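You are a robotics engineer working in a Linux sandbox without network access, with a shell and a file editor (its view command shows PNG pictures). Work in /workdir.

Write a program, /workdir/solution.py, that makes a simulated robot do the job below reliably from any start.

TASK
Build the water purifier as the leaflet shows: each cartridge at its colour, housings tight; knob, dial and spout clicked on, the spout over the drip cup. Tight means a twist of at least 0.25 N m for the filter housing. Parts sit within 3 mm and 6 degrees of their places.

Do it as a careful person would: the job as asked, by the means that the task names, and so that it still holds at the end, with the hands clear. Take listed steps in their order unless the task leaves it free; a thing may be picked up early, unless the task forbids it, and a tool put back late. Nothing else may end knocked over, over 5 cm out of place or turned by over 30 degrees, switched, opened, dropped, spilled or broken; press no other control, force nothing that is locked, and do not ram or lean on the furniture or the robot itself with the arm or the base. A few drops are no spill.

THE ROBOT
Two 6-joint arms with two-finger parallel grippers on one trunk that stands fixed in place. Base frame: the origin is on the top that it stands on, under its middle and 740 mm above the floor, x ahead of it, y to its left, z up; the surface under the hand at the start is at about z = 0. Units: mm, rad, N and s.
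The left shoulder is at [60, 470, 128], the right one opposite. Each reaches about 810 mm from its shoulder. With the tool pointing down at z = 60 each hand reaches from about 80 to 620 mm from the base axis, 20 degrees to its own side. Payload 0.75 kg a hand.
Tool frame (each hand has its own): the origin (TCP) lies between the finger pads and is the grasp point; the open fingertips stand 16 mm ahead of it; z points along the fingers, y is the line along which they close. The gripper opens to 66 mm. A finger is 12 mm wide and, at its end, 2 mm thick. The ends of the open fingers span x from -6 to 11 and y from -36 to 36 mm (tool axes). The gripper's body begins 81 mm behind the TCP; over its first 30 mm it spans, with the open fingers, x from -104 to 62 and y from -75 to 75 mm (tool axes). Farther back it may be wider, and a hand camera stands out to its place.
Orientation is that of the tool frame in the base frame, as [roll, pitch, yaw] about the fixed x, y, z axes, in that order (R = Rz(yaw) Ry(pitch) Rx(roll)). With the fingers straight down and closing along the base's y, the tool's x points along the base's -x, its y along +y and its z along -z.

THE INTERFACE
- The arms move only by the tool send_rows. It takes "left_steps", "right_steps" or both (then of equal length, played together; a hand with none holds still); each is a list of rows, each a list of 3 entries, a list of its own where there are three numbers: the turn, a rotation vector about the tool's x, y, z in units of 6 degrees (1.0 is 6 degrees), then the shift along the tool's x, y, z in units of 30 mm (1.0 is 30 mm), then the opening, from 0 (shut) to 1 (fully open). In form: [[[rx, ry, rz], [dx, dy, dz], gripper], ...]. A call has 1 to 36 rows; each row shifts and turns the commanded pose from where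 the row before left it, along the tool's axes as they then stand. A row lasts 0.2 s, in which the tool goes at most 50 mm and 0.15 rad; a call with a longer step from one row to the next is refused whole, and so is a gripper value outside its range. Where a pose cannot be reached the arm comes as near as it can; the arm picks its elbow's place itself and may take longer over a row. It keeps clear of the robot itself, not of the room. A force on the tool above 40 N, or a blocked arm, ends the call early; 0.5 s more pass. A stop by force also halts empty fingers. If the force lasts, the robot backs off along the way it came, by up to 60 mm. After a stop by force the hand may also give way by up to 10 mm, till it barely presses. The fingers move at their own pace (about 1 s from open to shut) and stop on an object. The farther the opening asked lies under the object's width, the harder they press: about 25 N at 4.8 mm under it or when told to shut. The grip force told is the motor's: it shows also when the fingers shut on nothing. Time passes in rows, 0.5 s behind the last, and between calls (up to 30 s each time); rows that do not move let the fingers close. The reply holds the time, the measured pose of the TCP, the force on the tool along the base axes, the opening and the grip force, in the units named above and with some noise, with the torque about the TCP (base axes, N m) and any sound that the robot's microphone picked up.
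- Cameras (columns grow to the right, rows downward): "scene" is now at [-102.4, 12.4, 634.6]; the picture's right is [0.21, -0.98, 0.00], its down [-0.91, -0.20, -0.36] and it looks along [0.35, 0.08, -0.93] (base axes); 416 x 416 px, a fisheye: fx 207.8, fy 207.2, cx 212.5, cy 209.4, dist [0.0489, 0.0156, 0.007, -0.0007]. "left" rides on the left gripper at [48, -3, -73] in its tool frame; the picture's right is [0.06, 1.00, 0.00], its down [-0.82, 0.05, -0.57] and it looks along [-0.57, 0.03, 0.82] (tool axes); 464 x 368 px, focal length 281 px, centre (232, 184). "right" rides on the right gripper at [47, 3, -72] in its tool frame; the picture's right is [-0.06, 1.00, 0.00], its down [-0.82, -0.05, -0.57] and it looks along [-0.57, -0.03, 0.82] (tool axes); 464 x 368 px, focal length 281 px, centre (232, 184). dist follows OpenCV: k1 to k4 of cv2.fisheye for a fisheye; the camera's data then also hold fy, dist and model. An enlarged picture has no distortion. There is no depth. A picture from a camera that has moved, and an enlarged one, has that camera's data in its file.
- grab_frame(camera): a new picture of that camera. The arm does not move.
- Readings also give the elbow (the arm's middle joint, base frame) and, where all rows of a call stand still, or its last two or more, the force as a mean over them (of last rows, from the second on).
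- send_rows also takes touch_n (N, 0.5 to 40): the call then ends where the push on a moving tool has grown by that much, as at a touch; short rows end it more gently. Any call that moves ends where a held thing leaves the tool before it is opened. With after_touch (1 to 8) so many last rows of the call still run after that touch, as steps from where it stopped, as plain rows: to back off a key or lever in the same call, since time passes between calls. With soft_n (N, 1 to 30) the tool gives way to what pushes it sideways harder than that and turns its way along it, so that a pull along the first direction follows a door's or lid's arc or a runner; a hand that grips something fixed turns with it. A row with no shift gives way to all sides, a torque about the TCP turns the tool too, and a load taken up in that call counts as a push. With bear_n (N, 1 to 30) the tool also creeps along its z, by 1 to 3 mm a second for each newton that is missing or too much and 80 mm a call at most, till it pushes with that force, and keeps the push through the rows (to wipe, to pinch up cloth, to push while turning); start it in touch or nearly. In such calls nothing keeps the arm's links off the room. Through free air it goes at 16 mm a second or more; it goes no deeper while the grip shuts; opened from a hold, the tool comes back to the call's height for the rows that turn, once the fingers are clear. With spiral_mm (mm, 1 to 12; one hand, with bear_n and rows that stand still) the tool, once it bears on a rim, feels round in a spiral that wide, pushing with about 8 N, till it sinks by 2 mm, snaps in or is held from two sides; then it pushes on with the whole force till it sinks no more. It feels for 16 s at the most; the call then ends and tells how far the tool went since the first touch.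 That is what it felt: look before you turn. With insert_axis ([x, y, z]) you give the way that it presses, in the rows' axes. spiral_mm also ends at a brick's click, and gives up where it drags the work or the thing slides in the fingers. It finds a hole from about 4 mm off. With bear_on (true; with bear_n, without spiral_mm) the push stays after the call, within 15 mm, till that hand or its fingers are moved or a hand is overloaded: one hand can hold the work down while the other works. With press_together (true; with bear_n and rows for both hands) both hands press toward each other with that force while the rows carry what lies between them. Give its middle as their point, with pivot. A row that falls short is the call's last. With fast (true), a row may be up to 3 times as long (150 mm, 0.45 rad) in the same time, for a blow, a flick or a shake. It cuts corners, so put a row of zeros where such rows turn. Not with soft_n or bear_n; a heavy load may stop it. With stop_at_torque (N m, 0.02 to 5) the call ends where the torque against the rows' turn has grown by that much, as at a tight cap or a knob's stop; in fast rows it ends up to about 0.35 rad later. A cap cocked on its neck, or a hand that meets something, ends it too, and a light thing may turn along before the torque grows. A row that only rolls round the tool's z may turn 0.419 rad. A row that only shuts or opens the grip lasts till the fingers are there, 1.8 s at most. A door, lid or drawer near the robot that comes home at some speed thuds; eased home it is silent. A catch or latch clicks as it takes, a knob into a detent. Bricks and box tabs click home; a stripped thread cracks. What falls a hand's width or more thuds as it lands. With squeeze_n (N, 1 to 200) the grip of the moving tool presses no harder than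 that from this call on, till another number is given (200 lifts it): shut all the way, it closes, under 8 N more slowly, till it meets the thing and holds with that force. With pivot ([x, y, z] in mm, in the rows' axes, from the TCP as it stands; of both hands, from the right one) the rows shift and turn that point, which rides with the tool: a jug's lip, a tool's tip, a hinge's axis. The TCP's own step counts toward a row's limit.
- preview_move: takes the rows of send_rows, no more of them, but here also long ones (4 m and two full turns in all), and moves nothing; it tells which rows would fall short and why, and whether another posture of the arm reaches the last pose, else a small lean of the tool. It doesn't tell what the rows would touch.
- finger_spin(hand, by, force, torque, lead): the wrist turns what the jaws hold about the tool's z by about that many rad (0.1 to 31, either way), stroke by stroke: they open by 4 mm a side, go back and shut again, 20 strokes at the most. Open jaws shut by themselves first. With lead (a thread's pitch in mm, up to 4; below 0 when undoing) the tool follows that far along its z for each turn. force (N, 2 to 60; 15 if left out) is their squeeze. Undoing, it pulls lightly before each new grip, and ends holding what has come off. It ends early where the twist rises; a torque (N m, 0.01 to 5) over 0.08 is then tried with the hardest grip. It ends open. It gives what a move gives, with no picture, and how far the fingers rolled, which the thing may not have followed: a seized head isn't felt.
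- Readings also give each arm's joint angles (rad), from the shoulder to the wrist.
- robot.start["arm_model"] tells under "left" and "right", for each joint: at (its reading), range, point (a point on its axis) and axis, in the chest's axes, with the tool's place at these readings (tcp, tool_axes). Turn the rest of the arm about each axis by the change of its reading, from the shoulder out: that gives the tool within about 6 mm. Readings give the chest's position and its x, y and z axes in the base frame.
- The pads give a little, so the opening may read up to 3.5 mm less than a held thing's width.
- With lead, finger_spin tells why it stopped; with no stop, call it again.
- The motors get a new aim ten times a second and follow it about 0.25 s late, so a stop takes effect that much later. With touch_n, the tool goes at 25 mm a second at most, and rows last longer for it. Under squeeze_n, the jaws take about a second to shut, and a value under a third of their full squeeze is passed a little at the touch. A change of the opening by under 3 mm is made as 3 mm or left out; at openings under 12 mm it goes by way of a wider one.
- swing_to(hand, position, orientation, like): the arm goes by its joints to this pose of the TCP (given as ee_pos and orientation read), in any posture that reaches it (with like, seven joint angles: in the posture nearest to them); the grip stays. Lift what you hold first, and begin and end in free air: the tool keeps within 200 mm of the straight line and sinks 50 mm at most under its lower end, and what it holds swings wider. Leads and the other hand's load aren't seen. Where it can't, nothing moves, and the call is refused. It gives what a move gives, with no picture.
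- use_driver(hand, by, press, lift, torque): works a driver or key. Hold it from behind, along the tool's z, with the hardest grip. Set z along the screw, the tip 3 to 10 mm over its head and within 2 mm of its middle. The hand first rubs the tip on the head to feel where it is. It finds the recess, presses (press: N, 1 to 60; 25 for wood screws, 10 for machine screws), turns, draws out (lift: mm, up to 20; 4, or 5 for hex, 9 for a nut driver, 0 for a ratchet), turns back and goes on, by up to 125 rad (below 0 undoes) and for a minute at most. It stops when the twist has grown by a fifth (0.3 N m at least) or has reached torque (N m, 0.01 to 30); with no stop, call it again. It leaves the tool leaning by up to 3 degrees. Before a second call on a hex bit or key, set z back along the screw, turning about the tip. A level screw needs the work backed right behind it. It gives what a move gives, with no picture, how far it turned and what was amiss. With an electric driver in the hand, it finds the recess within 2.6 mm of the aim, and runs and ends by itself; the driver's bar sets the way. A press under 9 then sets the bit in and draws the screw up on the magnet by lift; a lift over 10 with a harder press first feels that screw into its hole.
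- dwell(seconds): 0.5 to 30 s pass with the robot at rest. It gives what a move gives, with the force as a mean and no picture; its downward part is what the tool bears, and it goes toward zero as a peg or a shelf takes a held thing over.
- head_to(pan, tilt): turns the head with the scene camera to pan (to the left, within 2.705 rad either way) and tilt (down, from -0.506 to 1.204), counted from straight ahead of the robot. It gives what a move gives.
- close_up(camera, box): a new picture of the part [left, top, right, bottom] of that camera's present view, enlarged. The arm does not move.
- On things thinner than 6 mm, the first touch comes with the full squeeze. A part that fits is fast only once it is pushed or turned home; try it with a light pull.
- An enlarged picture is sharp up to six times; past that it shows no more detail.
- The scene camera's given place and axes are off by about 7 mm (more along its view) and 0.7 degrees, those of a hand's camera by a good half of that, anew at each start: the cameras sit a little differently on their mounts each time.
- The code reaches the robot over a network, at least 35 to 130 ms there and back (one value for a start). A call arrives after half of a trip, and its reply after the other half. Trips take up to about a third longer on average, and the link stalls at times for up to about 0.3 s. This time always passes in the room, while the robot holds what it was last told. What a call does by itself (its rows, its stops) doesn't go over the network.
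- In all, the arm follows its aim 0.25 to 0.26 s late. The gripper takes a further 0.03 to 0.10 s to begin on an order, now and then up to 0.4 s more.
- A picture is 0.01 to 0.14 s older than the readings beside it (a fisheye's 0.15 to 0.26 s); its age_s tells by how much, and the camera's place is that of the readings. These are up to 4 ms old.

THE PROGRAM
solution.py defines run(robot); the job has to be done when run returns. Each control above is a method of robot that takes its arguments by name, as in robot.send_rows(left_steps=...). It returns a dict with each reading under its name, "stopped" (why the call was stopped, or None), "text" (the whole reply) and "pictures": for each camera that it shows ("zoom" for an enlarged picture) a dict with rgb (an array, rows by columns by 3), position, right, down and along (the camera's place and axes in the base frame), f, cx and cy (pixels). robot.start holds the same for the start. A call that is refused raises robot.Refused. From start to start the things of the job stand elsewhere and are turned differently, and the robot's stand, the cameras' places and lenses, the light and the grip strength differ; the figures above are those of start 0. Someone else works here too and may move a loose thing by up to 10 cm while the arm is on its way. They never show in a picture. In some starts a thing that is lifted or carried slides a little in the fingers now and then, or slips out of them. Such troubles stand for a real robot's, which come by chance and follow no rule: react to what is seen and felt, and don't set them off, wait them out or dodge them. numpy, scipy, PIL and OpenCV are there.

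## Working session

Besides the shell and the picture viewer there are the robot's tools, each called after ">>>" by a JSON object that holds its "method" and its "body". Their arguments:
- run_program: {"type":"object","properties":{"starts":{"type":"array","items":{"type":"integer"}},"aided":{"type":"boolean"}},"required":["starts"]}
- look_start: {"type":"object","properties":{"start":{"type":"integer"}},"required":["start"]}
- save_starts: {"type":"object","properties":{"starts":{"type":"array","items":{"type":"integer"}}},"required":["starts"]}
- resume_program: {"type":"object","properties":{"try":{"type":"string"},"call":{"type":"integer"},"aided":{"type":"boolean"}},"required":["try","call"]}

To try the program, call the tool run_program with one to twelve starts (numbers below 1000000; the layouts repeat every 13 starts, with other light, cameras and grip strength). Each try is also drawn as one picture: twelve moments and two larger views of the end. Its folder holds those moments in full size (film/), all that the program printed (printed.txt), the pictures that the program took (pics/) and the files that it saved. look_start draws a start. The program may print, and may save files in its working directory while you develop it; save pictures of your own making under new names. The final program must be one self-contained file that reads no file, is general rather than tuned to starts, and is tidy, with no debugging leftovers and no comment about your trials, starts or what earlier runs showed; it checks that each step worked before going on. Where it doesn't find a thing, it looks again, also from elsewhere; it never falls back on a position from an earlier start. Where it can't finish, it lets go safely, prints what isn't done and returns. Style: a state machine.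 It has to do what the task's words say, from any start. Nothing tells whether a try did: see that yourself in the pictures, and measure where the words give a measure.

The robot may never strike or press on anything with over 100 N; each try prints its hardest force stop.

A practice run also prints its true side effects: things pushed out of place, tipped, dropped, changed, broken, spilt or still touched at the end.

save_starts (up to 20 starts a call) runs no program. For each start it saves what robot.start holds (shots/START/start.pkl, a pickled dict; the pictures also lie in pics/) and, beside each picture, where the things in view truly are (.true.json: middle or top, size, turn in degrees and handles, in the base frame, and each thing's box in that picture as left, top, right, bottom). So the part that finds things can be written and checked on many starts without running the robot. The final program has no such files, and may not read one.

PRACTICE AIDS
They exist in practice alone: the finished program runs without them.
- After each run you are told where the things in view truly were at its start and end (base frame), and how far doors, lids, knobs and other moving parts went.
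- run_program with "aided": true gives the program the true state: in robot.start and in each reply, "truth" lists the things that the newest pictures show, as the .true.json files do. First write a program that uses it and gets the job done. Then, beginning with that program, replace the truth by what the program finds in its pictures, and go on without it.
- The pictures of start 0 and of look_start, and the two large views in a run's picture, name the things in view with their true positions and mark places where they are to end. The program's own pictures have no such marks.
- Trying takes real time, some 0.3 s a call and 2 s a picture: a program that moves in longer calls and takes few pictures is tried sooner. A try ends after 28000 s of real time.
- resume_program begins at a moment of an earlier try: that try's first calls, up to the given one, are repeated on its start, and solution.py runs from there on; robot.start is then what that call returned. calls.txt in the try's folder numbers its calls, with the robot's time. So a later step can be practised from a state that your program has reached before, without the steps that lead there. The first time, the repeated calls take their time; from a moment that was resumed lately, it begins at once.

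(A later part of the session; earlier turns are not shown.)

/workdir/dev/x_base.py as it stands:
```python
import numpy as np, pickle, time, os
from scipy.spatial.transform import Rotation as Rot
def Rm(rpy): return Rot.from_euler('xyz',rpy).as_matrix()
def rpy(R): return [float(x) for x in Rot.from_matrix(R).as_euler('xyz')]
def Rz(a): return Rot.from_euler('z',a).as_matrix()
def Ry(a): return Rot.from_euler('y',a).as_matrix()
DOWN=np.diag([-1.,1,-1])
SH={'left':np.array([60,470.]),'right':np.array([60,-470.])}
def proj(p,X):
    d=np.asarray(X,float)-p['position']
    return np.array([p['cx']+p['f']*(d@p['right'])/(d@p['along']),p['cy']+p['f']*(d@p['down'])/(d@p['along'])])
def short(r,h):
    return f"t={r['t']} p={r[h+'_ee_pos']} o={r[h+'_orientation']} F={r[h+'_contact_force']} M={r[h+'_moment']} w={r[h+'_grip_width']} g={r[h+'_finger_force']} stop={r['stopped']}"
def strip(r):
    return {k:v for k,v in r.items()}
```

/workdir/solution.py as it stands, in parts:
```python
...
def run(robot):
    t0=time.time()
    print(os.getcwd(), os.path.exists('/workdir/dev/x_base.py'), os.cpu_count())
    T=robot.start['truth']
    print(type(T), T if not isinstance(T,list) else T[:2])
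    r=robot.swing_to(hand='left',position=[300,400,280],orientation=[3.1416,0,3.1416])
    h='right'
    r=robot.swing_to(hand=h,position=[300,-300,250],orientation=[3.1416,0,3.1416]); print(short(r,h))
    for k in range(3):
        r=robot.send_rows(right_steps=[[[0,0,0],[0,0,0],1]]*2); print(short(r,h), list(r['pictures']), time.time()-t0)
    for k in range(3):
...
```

>>> {"method": "run_program", "body": {"starts": [0], "aided": true}}

```text
start 0: the program ran to its end; ended at 31 s after 49 calls; force stops 0; side effects: none; picture: runs/003_start0/film.png
truly, at the start (base frame, mm): purifier base middle [273.0, 33.0, 28.0], turned 156.0 degrees; sealing ring middle [377.0, 315.0, 17.0], turned -79.0 degrees; sediment cartridge middle [318.0, -372.0, 48.0], turned -26.0 degrees; sealing ring middle [360.0, 403.0, 17.0], turned -79.0 degrees; carbon cartridge middle [261.0, -470.0, 48.0], turned -103.0 degrees; sealing ring middle [343.0, 492.0, 17.0], turned -79.0 degrees; membrane cartridge middle [395.0, -259.0, 48.0], turned 60.0 degrees; spout collar middle [248.0, 264.0, 5.0], turned -68.0 degrees; drip cup middle [196.0, -228.0, 11.0], turned 112.0 degrees; drip grille middle [494.0, 448.0, 5.0], turned -50.0 degrees; filter housing middle [464.0, -160.0, 29.0], turned -14.0 degrees; filter housing middle [493.0, -298.0, 57.0], turned -85.0 degrees; filter housing middle [445.0, -403.0, 29.0], turned -160.0 degrees; swan-neck spout middle [313.0, -147.0, 73.0], turned -104.0 degrees; flow knob middle [80.0, -260.0, 10.0], turned 38.0 degrees; month dial middle [193.0, -303.0, 7.0], turned 97.0 degrees
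truly, at the end (base frame, mm): purifier base middle [273.0, 33.0, 28.0], turned 156.0 degrees; sealing ring middle [377.0, 315.0, 17.0], turned -79.0 degrees; sediment cartridge middle [318.0, -372.0, 48.0], turned -26.0 degrees; sealing ring middle [360.0, 403.0, 17.0], turned -79.0 degrees; carbon cartridge middle [261.0, -470.0, 48.0], turned -103.0 degrees; sealing ring middle [343.0, 492.0, 17.0], turned -79.0 degrees; membrane cartridge middle [395.0, -259.0, 48.0], turned 60.0 degrees; spout collar middle [248.0, 264.0, 5.0], turned -68.0 degrees; drip cup middle [196.0, -228.0, 11.0], turned 112.0 degrees; drip grille middle [494.0, 448.0, 5.0], turned -50.0 degrees; filter housing middle [464.0, -160.0, 29.0], turned -14.0 degrees; filter housing middle [493.0, -298.0, 57.0], turned -85.0 degrees; filter housing middle [445.0, -403.0, 29.0], turned -160.0 degrees; swan-neck spout middle [313.0, -147.0, 73.0], turned -104.0 degrees; flow knob middle [80.0, -260.0, 10.0], turned 38.0 degrees; month dial middle [193.0, -303.0, 7.0], turned 97.0 degrees
ght_moment: [-0.03, 0.07, 0.07]
right_grip_width: 66.0
right_finger_force: 0.0
right_joint angles: [0.625, -0.201, 0.0, 1.834, 0.005, 1.527, 0.62]
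right_elbow: [59.1, -471.1, 433.9]
right joints allow a turn about the tool's z of: [2.269, -3.665]
chest position: [0.0, -0.0, 128.2]
chest axes: [[1.0, 0.0, 0.0], [0.0, 1.0, 0.0], [0.0, 0.0, 1.0]]
head pan, tilt: [0.211, 1.201] dict_keys(['stopped', 'text', 't', 'left_ee_pos', 'left_orientation', 'left_contact_force', 'left_moment', 'left_grip_width', 'left_finger_force', 'left_joint angles', 'left_elbow', 'right_ee_pos', 'right_orientation', 'right_contact_force', 'right_moment', 'right_grip_width', 'right_finger_force', 'right_joint angles', 'right_elbow', "right joints allow a turn about the tool's z of", 'chest position', 'chest axes', 'head pan, tilt', 'truth', 'pictures'])
[234.67876625  85.99065266] 15.627836227416992 dict_keys(['stopped', 'text', '3.07 times; it has an f, cx and cy of its own', 'truth', 'pictures'])
ref it found no way there; nothing moved
[231.28132392  82.71293257] 17.78014373779297 dict_keys(['stopped', 'text', '3.07 times; it has an f, cx and cy of its own', 'truth', 'pictures'])
[233.13584388 115.78284178] 20.806227922439575 dict_keys(['stopped', 'text', '3.07 times; it has an f, cx and cy of its own', 'truth', 'pictures'])
[232.74792497 102.789344  ] 23.344764471054077 dict_keys(['stopped', 'text', '3.07 times; it has an f, cx and cy of its own', 'truth', 'pictures'])
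[235.24614682 112.39844705] 25.62374448776245 dict_keys(['stopped', 'text', '3.07 times; it has an f, cx and cy of its own', 'truth', 'pictures'])
[231.79383165 107.51403806] 28.59419322013855 dict_keys(['stopped', 'text', '3.07 times; it has an f, cx and cy of its own', 'truth', 'pictures'])
[235.15548158 106.07063453] 33.544116258621216 dict_keys(['stopped', 'text', '3.07 times; it has an f, cx and cy of its own', 'truth', 'pictures'])
[228.84956468 105.89557399] 35.824732065200806 dict_keys(['stopped', 'text', '3.07 times; it has an f, cx and cy of its own', 'truth', 'pictures'])
[229.42526984  81.94180534] 40.80208683013916 dict_keys(['stopped', 'text', '3.07 times; it has an f, cx and cy of its own', 'truth', 'pictures'])
[232.26337421  92.72021358] 43.69138431549072 dict_keys(['stopped', 'text', '3.07 times; it has an f, cx and cy of its own', 'truth', 'pictures'])
[228.34273382  91.68743153] 46.14620304107666 dict_keys(['stopped', 'text', '3.07 times; it has an f, cx and cy of its own', 'truth', 'pictures'])
```

```bash
cd /workdir; head -c 3500 runs/003_start0/printed.txt; cat > dev/mont.py <<'EOF'
import sys,glob
from PIL import Image, ImageDraw
def mont(fs,cols=4,out='/tmp/a.png',scale=1.0,label=True):
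    ims=[Image.open(f).convert('RGB') if isinstance(f,str) else (Image.fromarray(f) if not isinstance(f,Image.Image) else f) for f in fs]
    if scale!=1: ims=[m.resize((int(m.width*scale),int(m.height*scale)),Image.LANCZOS) for m in ims]
    w=max(m.width for m in ims);h=max(m.height for m in ims)
    cols=min(cols,len(ims))
    W=Image.new('RGB',(w*cols,h*((len(ims)+cols-1)//cols)))
    d=ImageDraw.Draw(W)
    for i,m in enumerate(ims):
        W.paste(m,((i%cols)*w,(i//cols)*h))
        if label: d.text(((i%cols)*w+2,(i//cols)*h+2),fs[i].split('/')[-1][:-4] if isinstance(fs[i],str) else str(i),fill=(255,255,0))
    W.save(out)
if __name__=='__main__':
    mont(sys.argv[3:],int(sys.argv[1]),scale=float(sys.argv[2]))
EOF
python3 dev/mont.py 4 1 runs/003_start0/pics/*zoom.png; ls runs/003_start0/pics | head -20
```

```text
/workdir/runs/003_start0 True 2
<class 'list'> [{'name': 'purifier base', 'centre': [273.0, 33.0, 28.0], 'size': [324.0, 150.0, 56.0], 'yaw': 156.0, 'tilt': 0, 'foot_top_z': [0.0, 56.0]}, {'name': 'sealing ring', 'centre': [377.0, 315.0, 17.0], 'size': [59.0, 59.0, 5.0], 'yaw': -79.0, 'tilt': 0, 'foot_top_z': [14.0, 19.0]}]
t=2.8 p=[301.0, -297.7, 245.0] o=[-3.133, -0.019, -3.138] F=[4.6, 4.8, 2.1] M=[-0.02, 0.06, -0.1] w=66.0 g=0.1 stop=None
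t=3.7 p=[300.5, -298.4, 244.6] o=[-3.133, -0.019, -3.138] F=[3.4, 4.4, 3.6] M=[-0.05, 0.09, -0.06] w=66.0 g=0.1 stop=None [] 4.18497109413147
t=4.7 p=[300.5, -298.5, 244.5] o=[-3.133, -0.021, -3.138] F=[4.5, 4.9, 3.1] M=[-0.04, 0.09, -0.08] w=66.0 g=0.2 stop=None [] 4.784549951553345
t=5.8 p=[300.4, -298.6, 244.4] o=[-3.133, -0.021, -3.138] F=[3.6, 4.1, 3.0] M=[-0.05, 0.07, -0.11] w=66.0 g=0.0 stop=None [] 5.89608907699585
t=6.6 p=[299.7, -298.7, 235.0] o=[-3.133, -0.019, -3.136] F=[5.2, 4.9, 3.1] M=[-0.03, 0.07, -0.08] w=66.0 g=0.2 stop=None 7.004907846450806
t=7.3 p=[299.8, -298.8, 225.4] o=[-3.133, -0.019, -3.136] F=[4.0, 4.3, 3.1] M=[-0.03, 0.06, -0.1] w=66.0 g=0.1 stop=None 7.760735273361206
t=8.1 p=[299.3, -299.1, 215.3] o=[-3.133, -0.019, -3.136] F=[3.8, 4.0, 3.7] M=[-0.06, 0.07, -0.07] w=66.0 g=0.1 stop=None 8.43071699142456
t=8.8 p=[299.3, -299.1, 215.0] o=[-3.134, -0.019, -3.136] F=[2.2, 3.6, 2.0] M=[-0.05, 0.12, -0.08] w=66.0 g=0.0 stop=None 9.189892530441284
t=9.6 p=[299.3, -299.1, 215.0] o=[-3.135, -0.018, -3.136] F=[2.2, 0.4, 1.1] M=[-0.05, 0.11, 0.05] w=66.0 g=0.1 stop=None 9.942975521087646
t=10.3 p=[299.3, -299.1, 215.0] o=[-3.135, -0.018, -3.136] F=[1.1, 0.0, 1.5] M=[-0.07, 0.08, 0.1] w=66.0 g=0.0 stop=None 10.682020425796509
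t=11.1 p=[299.1, -298.7, 215.0] o=[-3.135, -0.018, -3.138] F=[-1.6, -2.2, -0.1] M=[-0.09, 0.12, 0.09] w=66.0 g=0.0 stop=None 11.191794157028198
t=11.8 p=[299.0, -298.6, 214.8] o=[-3.135, -0.018, -3.138] F=[-2.0, -1.7, -1.1] M=[-0.07, 0.06, 0.09] w=66.0 g=0.2 stop=None 12.294461011886597
t=12.5 p=[298.3, -297.1, 215.1] o=[-3.135, -0.018, -3.136] F=[-2.0, -3.0, -0.8] M=[-0.03, 0.07, 0.07] w=66.0 g=0.0 stop=None 13.161694765090942
t: 12.5
left_ee_pos: [301.0, 398.5, 275.2]
left_orientation: [3.137, -0.016, -3.14]
left_contact_force: [3.1, -1.9, 1.8]
left_moment: [0.02, -0.08, 0.08]
left_grip_width: 66.0
left_finger_force: 0.1
left_joint angles: [0.29, -0.333, 0.0, 1.758, 0.0, 1.737, 0.29]
left_elbow: [19.9, 482.0, 431.2]
right_ee_pos: [298.3, -297.1, 215.1]
right_orientation: [-3.135, -0.018, -3.136]
right_contact_force: [-2.0, -3.0, -0.8]
right_moment: [-0.03, 0.07, 0.07]
right_grip_width: 66.0
right_finger_force: 0.0
right_joint angles: [0.625, -0.201, 0.0, 1.834, 0.005, 1.527, 0.62]
right_elbow: [59.1, -471.1, 433.9]
right joints allow a turn about the tool's z of: [2.269, -3.665]
chest position: [0.0, -0.0, 128.2]
chest axes: [[1.0, 0.0, 0.0], [0.0, 1.0, 0.0], [0.0, 0.0, 1.0]]
head pan, tilt: [0.211, 1.201] dict_keys(['stopped', 'text', 't', 'left_ee_pos', 'left_orientation', 'left_contact_force', 'left_moment', 'left_grip_width', 'left_finger_force', 'left_joint angles', 'left_elbow', 'right_ee_pos', 'right_orientation', 'right_contact_force', 'right_moment', 'right_grip_width', 'right_finger_force', 'right_joint angles', 'right_elbow', "right joints allow a turn about the tool's z of", 'chest position', 'chest axes', 'head pan, tilt', 'truth', 'pictures'])
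[234.67876625  85.99065266] 15.627836227416992 dict_keys(['stopped', 'text', '3.07 times; it has an f000_left.json
000_left.png
000_right.json
000_right.png
000_scene.json
000_scene.png
018_right.json
018_right.png
019_zoom.json
019_zoom.png
022_right.json
022_right.png
023_zoom.json
023_zoom.png
026_right.json
026_right.png
027_zoom.json
027_zoom.png
029_right.json
029_right.png
```

View /tmp/a.png

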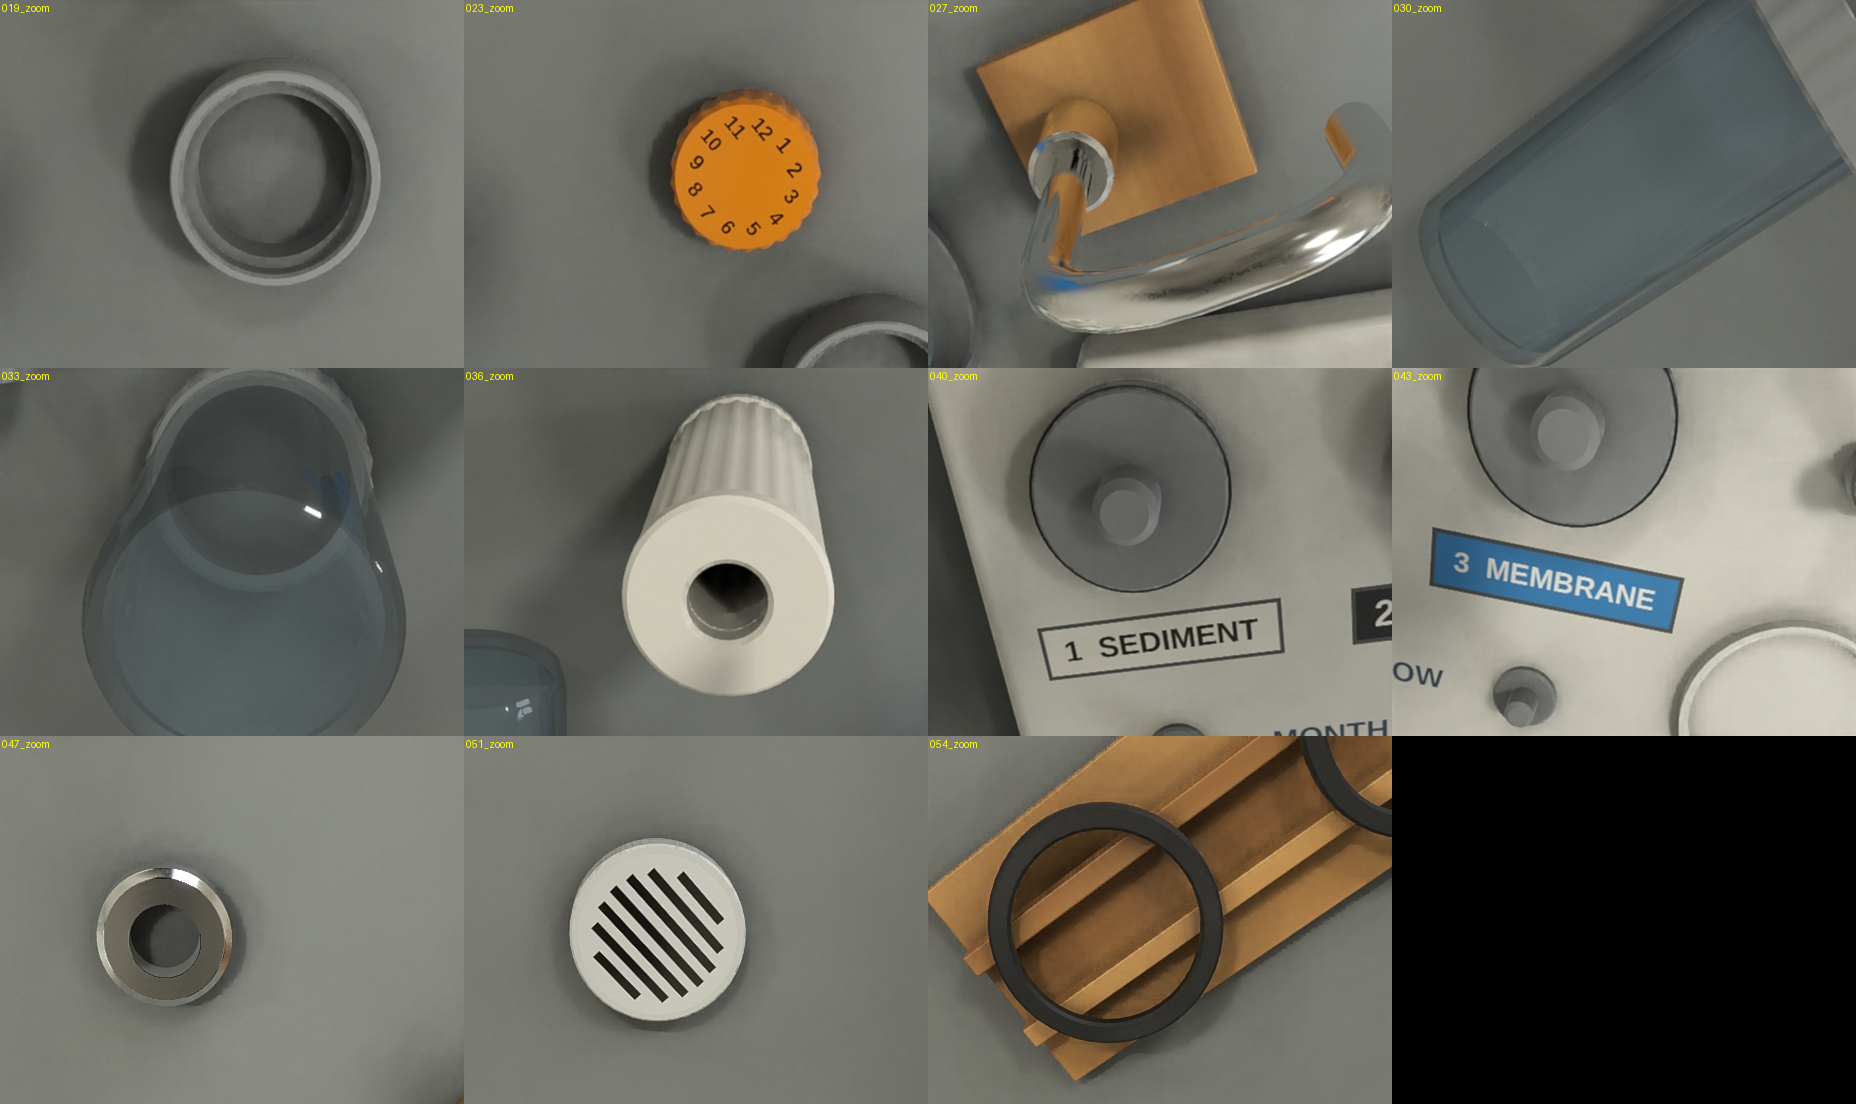

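```bash
cd /workdir; cat dev/x_base.py > solution.py; cat >> solution.py <<'EOF'
def run(robot):
    t0=time.time()
    B=[t for t in robot.start['truth'] if t['name']=='purifier base'][0]
    C=np.array(B['centre']); 
    log=[robot.start]
    rng=np.random.default_rng(1)
    park={'left':[300,400,300],'right':[300,-400,300]}
    for h in park: robot.swing_to(hand=h,position=park[h],orientation=[3.1416,0,3.1416])
    robot.head_to(pan=0,tilt=1.05)
    r=robot.grab_frame(camera='scene'); log.append(r)
    r=robot.close_up(camera='scene',box=[150,150,270,270]); log.append(r)
    for h in ('right','left'):
        for k in range(22):
            X=C+np.array([rng.uniform(-60,60),rng.uniform(-60,60),0])
            d=X[:2]-SH[h]; a=np.arctan2(d[1],d[0])
            tilt=[0,0,0,0,0.3,-0.3,0.6,-0.5][k%8]
            roll=rng.uniform(-1.6,1.6) if k%8<4 else rng.uniform(-.3,.3)
            R=Rz(a)@Ry(-tilt)@DOWN@Rz(roll)
            P=X+R@np.array([25,0,-rng.uniform(110,190)]); P[2]=max(P[2],150)
            try: r=robot.swing_to(hand=h,position=P.tolist(),orientation=rpy(R))
            except robot.Refused as e: print('ref',e); continue
            r=robot.dwell(seconds=0.5); r['cmd']=(P,R); log.append(r)
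            r=robot.grab_frame(camera=h); log.append(r)
        robot.swing_to(hand=h,position=park[h],orientation=[3.1416,0,3.1416])
    pickle.dump(log,open('log.pkl','wb'))
    print(time.time()-t0)
EOF
```

```text
(no output)
```

>>> {"method": "run_program", "body": {"starts": [0,2,8], "aided": true}}

```text
start 0: the program ran to its end; ended at 92 s after 111 calls; force stops 0; side effects: none; picture: runs/004_start0/film.png
truly, at the start (base frame, mm): purifier base middle [273.0, 33.0, 28.0], turned 156.0 degrees; sealing ring middle [377.0, 315.0, 17.0], turned -79.0 degrees; sediment cartridge middle [318.0, -372.0, 48.0], turned -26.0 degrees; sealing ring middle [360.0, 403.0, 17.0], turned -79.0 degrees; carbon cartridge middle [261.0, -470.0, 48.0], turned -103.0 degrees; sealing ring middle [343.0, 492.0, 17.0], turned -79.0 degrees; membrane cartridge middle [395.0, -259.0, 48.0], turned 60.0 degrees; spout collar middle [248.0, 264.0, 5.0], turned -68.0 degrees; drip cup middle [196.0, -228.0, 11.0], turned 112.0 degrees; drip grille middle [494.0, 448.0, 5.0], turned -50.0 degrees; filter housing middle [464.0, -160.0, 29.0], turned -14.0 degrees; filter housing middle [493.0, -298.0, 57.0], turned -85.0 degrees; filter housing middle [445.0, -403.0, 29.0], turned -160.0 degrees; swan-neck spout middle [313.0, -147.0, 73.0], turned -104.0 degrees; flow knob middle [80.0, -260.0, 10.0], turned 38.0 degrees; month dial middle [193.0, -303.0, 7.0], turned 97.0 degrees
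truly, at the end (base frame, mm): purifier base middle [273.0, 33.0, 28.0], turned 156.0 degrees; sealing ring middle [377.0, 315.0, 17.0], turned -79.0 degrees; sediment cartridge middle [318.0, -372.0, 48.0], turned -26.0 degrees; sealing ring middle [360.0, 403.0, 17.0], turned -79.0 degrees; carbon cartridge middle [261.0, -470.0, 48.0], turned -103.0 degrees; sealing ring middle [343.0, 492.0, 17.0], turned -79.0 degrees; membrane cartridge middle [395.0, -259.0, 48.0], turned 60.0 degrees; spout collar middle [248.0, 264.0, 5.0], turned -68.0 degrees; drip cup middle [196.0, -228.0, 11.0], turned 112.0 degrees; drip grille middle [494.0, 448.0, 5.0], turned -50.0 degrees; filter housing middle [464.0, -160.0, 29.0], turned -14.0 degrees; filter housing middle [493.0, -298.0, 57.0], turned -85.0 degrees; filter housing middle [445.0, -403.0, 29.0], turned -160.0 degrees; swan-neck spout middle [313.0, -147.0, 73.0], turned -104.0 degrees; flow knob middle [80.0, -260.0, 10.0], turned 38.0 degrees; month dial middle [193.0, -303.0, 7.0], turned 97.0 degrees
ref it found no way there; nothing moved
ref it found no way there; nothing moved
ref it found no way there; nothing moved
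ref it found no way there; nothing moved
ref it found no way there; nothing moved
ref it found no way there; nothing moved
ref it found no way there; nothing moved
ref it found no way there; nothing moved
ref it found no way there; nothing moved
ref it found no way there; nothing moved
ref it found no way there; nothing moved
ref it found no way there; nothing moved
ref it found no way there; nothing moved
ref it found no way there; nothing moved
115.3926842212677

start 2: the program ran to its end; ended at 97 s after 111 calls; force stops 0; side effects: none; picture: runs/004_start2/film.png
truly, at the start (base frame, mm): purifier base middle [301.0, -5.0, 28.0], turned -94.0 degrees; sealing ring middle [339.0, 240.0, 17.0], turned -92.0 degrees; sediment cartridge middle [306.0, -378.0, 48.0], turned -127.0 degrees; sealing ring middle [342.0, 330.0, 17.0], turned -92.0 degrees; carbon cartridge middle [278.0, -508.0, 48.0], turned -112.0 degrees; membrane cartridge middle [378.0, -317.0, 48.0], turned 9.0 degrees; spout collar middle [437.0, 26.0, 5.0], turned 36.0 degrees; drip cup middle [158.0, -49.0, 11.0], turned -156.0 degrees; drip grille middle [160.0, 108.0, 5.0], turned -17.0 degrees; filter housing middle [368.0, -227.0, 57.0], turned -88.0 degrees; filter housing middle [486.0, -341.0, 29.0], turned 0.0 degrees; filter housing middle [524.0, -465.0, 29.0], turned 176.0 degrees; swan-neck spout middle [210.0, -223.0, 73.0], turned -97.0 degrees; flow knob middle [335.0, -463.0, 10.0], turned -86.0 degrees; month dial middle [85.0, -239.0, 7.0], turned -165.0 degrees; peg block middle [233.0, -226.0, 14.0], turned -97.0 degrees
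truly, at the end (base frame, mm): purifier base middle [301.0, -5.0, 28.0], turned -94.0 degrees; sealing ring middle [339.0, 240.0, 17.0], turned -92.0 degrees; sediment cartridge middle [306.0, -378.0, 48.0], turned -127.0 degrees; sealing ring middle [342.0, 330.0, 17.0], turned -92.0 degrees; carbon cartridge middle [278.0, -508.0, 48.0], turned -112.0 degrees; sealing ring middle [346.0, 420.0, 17.0], turned -92.0 degrees; membrane cartridge middle [378.0, -317.0, 48.0], turned 9.0 degrees; spout collar middle [437.0, 26.0, 5.0], turned 36.0 degrees; drip cup middle [158.0, -49.0, 11.0], turned -156.0 degrees; drip grille middle [160.0, 108.0, 5.0], turned -17.0 degrees; filter housing middle [368.0, -227.0, 57.0], turned -88.0 degrees; filter housing middle [486.0, -341.0, 29.0], turned 0.0 degrees; filter housing middle [524.0, -465.0, 29.0], turned 176.0 degrees; swan-neck spout middle [210.0, -223.0, 73.0], turned -97.0 degrees; flow knob middle [335.0, -463.0, 10.0], turned -86.0 degrees; month dial middle [85.0, -239.0, 7.0], turned -165.0 degrees
ref it found no way there; nothing moved
ref it found no way there; nothing moved
ref it found no way there; nothing moved
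ref it found no way there; nothing moved
ref it found no way there; nothing moved
ref it found no way there; nothing moved
ref it found no way there; nothing moved
ref it found no way there; nothing moved
ref it found no way there; nothing moved
ref it found no way there; nothing moved
ref it found no way there; nothing moved
ref it found no way there; nothing moved
ref it found no way there; nothing moved
ref it found no way there; nothing moved
120.55184388160706

start 8: the program ran to its end; ended at 89 s after 109 calls; force stops 0; side effects: none; picture: runs/004_start8/film.png
truly, at the start (base frame, mm): purifier base middle [265.0, 42.0, 28.0], turned -179.0 degrees; sealing ring middle [303.0, 270.0, 17.0], turned -61.0 degrees; sediment cartridge middle [181.0, -259.0, 48.0], turned -74.0 degrees; sealing ring middle [259.0, 348.0, 17.0], turned -61.0 degrees; carbon cartridge middle [310.0, -446.0, 48.0], turned 37.0 degrees; sealing ring middle [215.0, 427.0, 17.0], turned -61.0 degrees; membrane cartridge middle [257.0, -288.0, 48.0], turned -115.0 degrees; spout collar middle [217.0, 168.0, 5.0], turned -49.0 degrees; drip cup middle [215.0, -374.0, 11.0], turned 154.0 degrees; drip grille middle [396.0, 353.0, 5.0], turned -85.0 degrees; filter housing middle [383.0, -158.0, 29.0], turned -57.0 degrees; filter housing middle [429.0, -303.0, 29.0], turned 160.0 degrees; filter housing middle [444.0, -401.0, 57.0], turned -96.0 degrees; swan-neck spout middle [251.0, -159.0, 73.0], turned -117.0 degrees; flow knob middle [281.0, -84.0, 10.0], turned 46.0 degrees; month dial middle [127.0, -136.0, 7.0], turned 40.0 degrees
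truly, at the end (base frame, mm): purifier base middle [265.0, 42.0, 28.0], turned -179.0 degrees; sealing ring middle [303.0, 270.0, 17.0], turned -61.0 degrees; sediment cartridge middle [181.0, -259.0, 48.0], turned -74.0 degrees; sealing ring middle [259.0, 348.0, 17.0], turned -61.0 degrees; carbon cartridge middle [310.0, -446.0, 48.0], turned 37.0 degrees; sealing ring middle [215.0, 427.0, 17.0], turned -61.0 degrees; membrane cartridge middle [257.0, -288.0, 48.0], turned -115.0 degrees; spout collar middle [217.0, 168.0, 5.0], turned -49.0 degrees; drip cup middle [215.0, -374.0, 11.0], turned 154.0 degrees; drip grille middle [396.0, 353.0, 5.0], turned -85.0 degrees; filter housing middle [383.0, -158.0, 29.0], turned -57.0 degrees; filter housing middle [429.0, -303.0, 29.0], turned 160.0 degrees; filter housing middle [444.0, -401.0, 57.0], turned -96.0 degrees; swan-neck spout middle [251.0, -159.0, 73.0], turned -117.0 degrees; flow knob middle [281.0, -84.0, 10.0], turned 46.0 degrees; month dial middle [127.0, -136.0, 7.0], turned 40.0 degrees
ref it found no way there; nothing moved
ref it found no way there; nothing moved
ref it found no way there; nothing moved
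ref it found no way there; nothing moved
ref it found no way there; nothing moved
ref it found no way there; nothing moved
ref it found no way there; nothing moved
ref it found no way there; nothing moved
ref it found no way there; nothing moved
ref it found no way there; nothing moved
ref it found no way there; nothing moved
ref it found no way there; nothing moved
ref it found no way there; nothing moved
ref it found no way there; nothing moved
ref it found no way there; nothing moved
110.80080509185791
```

```bash
cd /workdir; ls runs; ls -la --time-style=full-iso runs/*/log.pkl
```

```text
002_start0
003_start0
004_start0
004_start2
004_start8
-rw-r--r-- 1 agent agent 18178645 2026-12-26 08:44:56.940281716 +0000 runs/004_start0/log.pkl
-rw-r--r-- 1 agent agent 18178692 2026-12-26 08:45:05.084282106 +0000 runs/004_start2/log.pkl
-rw-r--r-- 1 agent agent 17659126 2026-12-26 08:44:58.712281801 +0000 runs/004_start8/log.pkl
```

```bash
cd /workdir; python3 dev/mont.py 4 1 runs/004_start2/pics/*zoom.png $(ls runs/004_start2/pics/*_right.png | sed -n '2,8p') $(ls runs/004_start2/pics/*_left.png | sed -n '4,7p')
```

```text
(no output)
```

View /tmp/a.png

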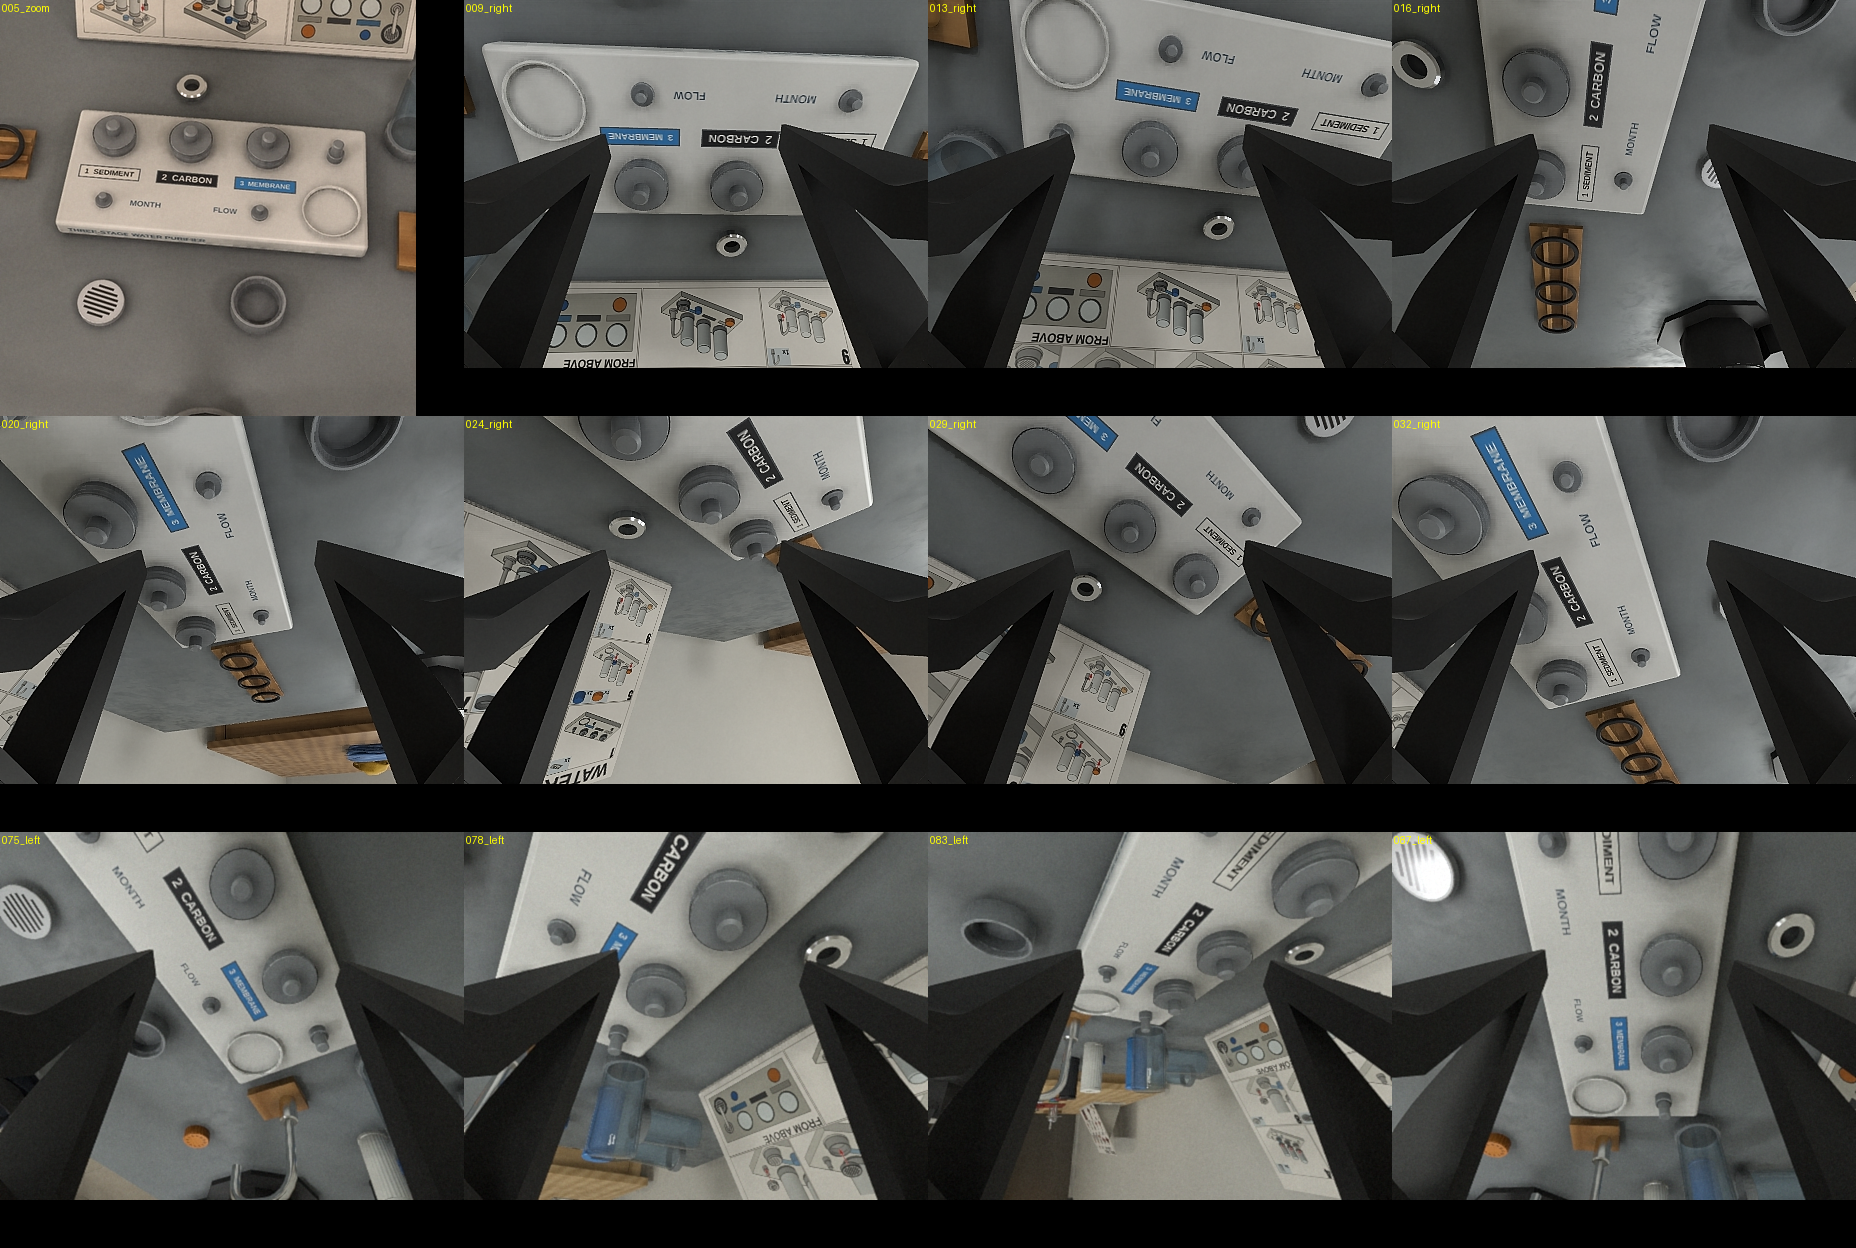

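```bash
cd /workdir; cat >> dev/x_base.py <<'EOF'
def zoom_at(robot,h,p,X,mag):
    u=proj(p,X); H,W=p['rgb'].shape[:2]; sx=W/2/mag; sy=H/2/mag
    u[0]=np.clip(u[0],sx,W-sx); u[1]=np.clip(u[1],sy,H-sy)
    return robot.close_up(camera=h,box=[int(u[0]-sx),int(u[1]-sy),int(u[0]+sx),int(u[1]+sy)])
EOF
cat dev/x_base.py > solution.py; cat >> solution.py <<'EOF'
def run(robot):
    B=[t for t in robot.start['truth'] if t['name']=='purifier base'][0]
    C=np.array(B['centre']); C[2]=0; Rb=Rz(np.radians(B['yaw']))
    log=[robot.start]
    park={'left':[300,400,300],'right':[300,-400,300]}
    for h in park: robot.swing_to(hand=h,position=park[h],orientation=[3.1416,0,3.1416])
    h='left'
    def view(P,a,tilt,targets,mag):
        R=Rz(a)@Ry(-tilt)@DOWN
        try: r=robot.swing_to(hand=h,position=list(P),orientation=rpy(R))
        except robot.Refused as e: print('ref',P); return
        r=robot.dwell(seconds=0.5); log.append(r)
        r=robot.grab_frame(camera=h); log.append(r); p=r['pictures'][h]
        for X in targets:
            r=zoom_at(robot,h,p,C+Rb@np.array(X),mag); log.append(r)
    pts=[[-113,32,38],[-33,32,38],[47,32,38],[122,32,38],[-113,-45,32],[47,-45,32],[122,-40,28]]
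    view([190,150,150],-1.3,0.3,[],3)
    view([150,150,70],-0.9,0.75,pts,4)
    view([150,200,150],-1.3,0.3,[],3)
    view([250,80,150],-1.57,0.0,pts,3)
    robot.swing_to(hand=h,position=park[h],orientation=[3.1416,0,3.1416])
    pickle.dump(log,open('log.pkl','wb'))
EOF
```

```text
(no output)
```

>>> {"method": "run_program", "body": {"starts": [8], "aided": true}}

```text
start 8: the program ran to its end; ended at 13 s after 20 calls; force stops 0; side effects: none; picture: runs/005_start8/film.png
truly, at the start (base frame, mm): purifier base middle [265.0, 42.0, 28.0], turned -179.0 degrees; sealing ring middle [303.0, 270.0, 17.0], turned -61.0 degrees; sediment cartridge middle [181.0, -259.0, 48.0], turned -74.0 degrees; sealing ring middle [259.0, 348.0, 17.0], turned -61.0 degrees; carbon cartridge middle [310.0, -446.0, 48.0], turned 37.0 degrees; sealing ring middle [215.0, 427.0, 17.0], turned -61.0 degrees; membrane cartridge middle [257.0, -288.0, 48.0], turned -115.0 degrees; spout collar middle [217.0, 168.0, 5.0], turned -49.0 degrees; drip cup middle [215.0, -374.0, 11.0], turned 154.0 degrees; drip grille middle [396.0, 353.0, 5.0], turned -85.0 degrees; filter housing middle [383.0, -158.0, 29.0], turned -57.0 degrees; filter housing middle [429.0, -303.0, 29.0], turned 160.0 degrees; filter housing middle [444.0, -401.0, 57.0], turned -96.0 degrees; swan-neck spout middle [251.0, -159.0, 73.0], turned -117.0 degrees; flow knob middle [281.0, -84.0, 10.0], turned 46.0 degrees; month dial middle [127.0, -136.0, 7.0], turned 40.0 degrees
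truly, at the end (base frame, mm): purifier base middle [265.0, 42.0, 28.0], turned -179.0 degrees; sealing ring middle [303.0, 270.0, 17.0], turned -61.0 degrees; sediment cartridge middle [181.0, -259.0, 48.0], turned -74.0 degrees; sealing ring middle [259.0, 348.0, 17.0], turned -61.0 degrees; carbon cartridge middle [310.0, -446.0, 48.0], turned 37.0 degrees; sealing ring middle [215.0, 427.0, 17.0], turned -61.0 degrees; membrane cartridge middle [257.0, -288.0, 48.0], turned -115.0 degrees; spout collar middle [217.0, 168.0, 5.0], turned -49.0 degrees; drip cup middle [215.0, -374.0, 11.0], turned 154.0 degrees; drip grille middle [396.0, 353.0, 5.0], turned -85.0 degrees; filter housing middle [383.0, -158.0, 29.0], turned -57.0 degrees; filter housing middle [429.0, -303.0, 29.0], turned 160.0 degrees; filter housing middle [444.0, -401.0, 57.0], turned -96.0 degrees; swan-neck spout middle [251.0, -159.0, 73.0], turned -117.0 degrees; flow knob middle [281.0, -84.0, 10.0], turned 46.0 degrees; month dial middle [127.0, -136.0, 7.0], turned 40.0 degrees
ref [150, 150, 70]
```

```bash
cd /workdir; d=$(ls -d runs/*/ | tail -1); python3 dev/mont.py 4 1 $(ls $d/pics/*.png | grep -v 000_ | sed -n '2,9p;12,19p')
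```

```text
(no output)
```

View /tmp/a.png

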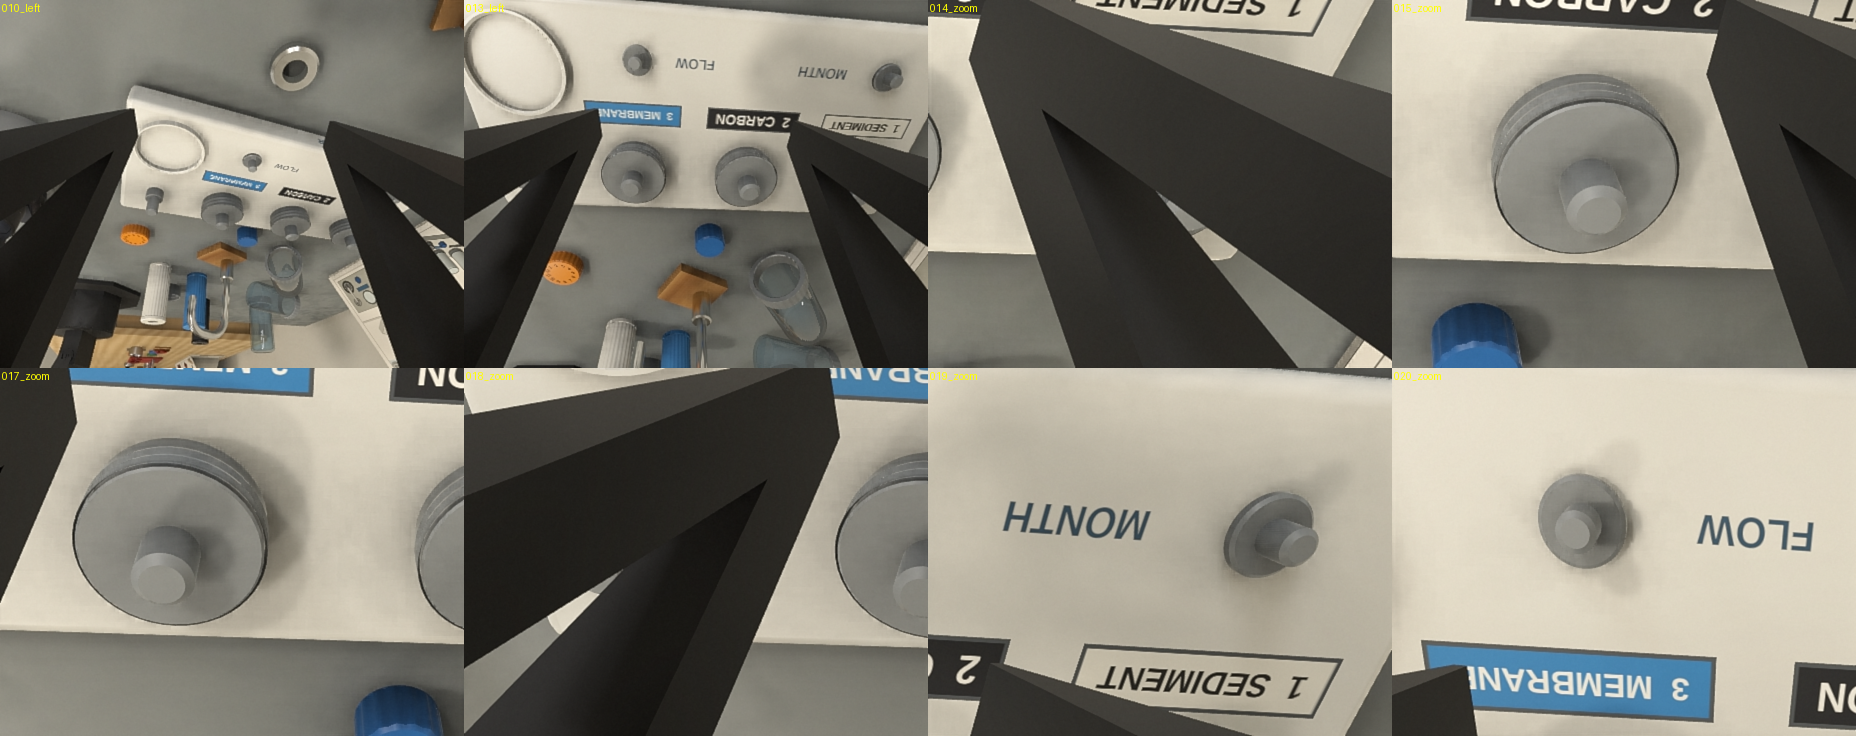

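```bash
cd /workdir; cat > dev/ortho.py <<'EOF'
import pickle,sys,numpy as np,cv2
sys.path.insert(0,'/workdir/dev')
from x_base import *
log=pickle.load(open('runs/004_start2/log.pkl','rb'))
p=log[2]['pictures']['zoom']
B=[t for t in log[0]['truth'] if t['name']=='purifier base'][0]
C=np.array(B['centre']);C[2]=0;Rb=Rz(np.radians(B['yaw']))
s=4
u,v=np.meshgrid(np.arange(-180,180,1/s),np.arange(100,-100,-1/s))
X=np.stack([u,v,24+0*u],-1)@Rb.T+C-p['position']
x=p['cx']+p['f']*(X@p['right'])/(X@p['along']);y=p['cy']+p['f']*(X@p['down'])/(X@p['along'])
im=cv2.remap(p['rgb'],x.astype('f4'),y.astype('f4'),cv2.INTER_CUBIC)
for a in range(-180,180,20):
    cv2.line(im,((a+180)*s,0),((a+180)*s,800),(255,255,0),1); cv2.putText(im,str(a),((a+180)*s+2,12),0,.4,(255,255,0))
for a in range(-100,100,20):
    cv2.line(im,(0,(100-a)*s),(1440,(100-a)*s),(255,255,0),1); cv2.putText(im,str(a),(2,(100-a)*s-2),0,.4,(255,255,0))
cv2.imwrite('/tmp/a.png',im[...,::-1])
EOF
python3 dev/ortho.py
```

```text
(no output)
```

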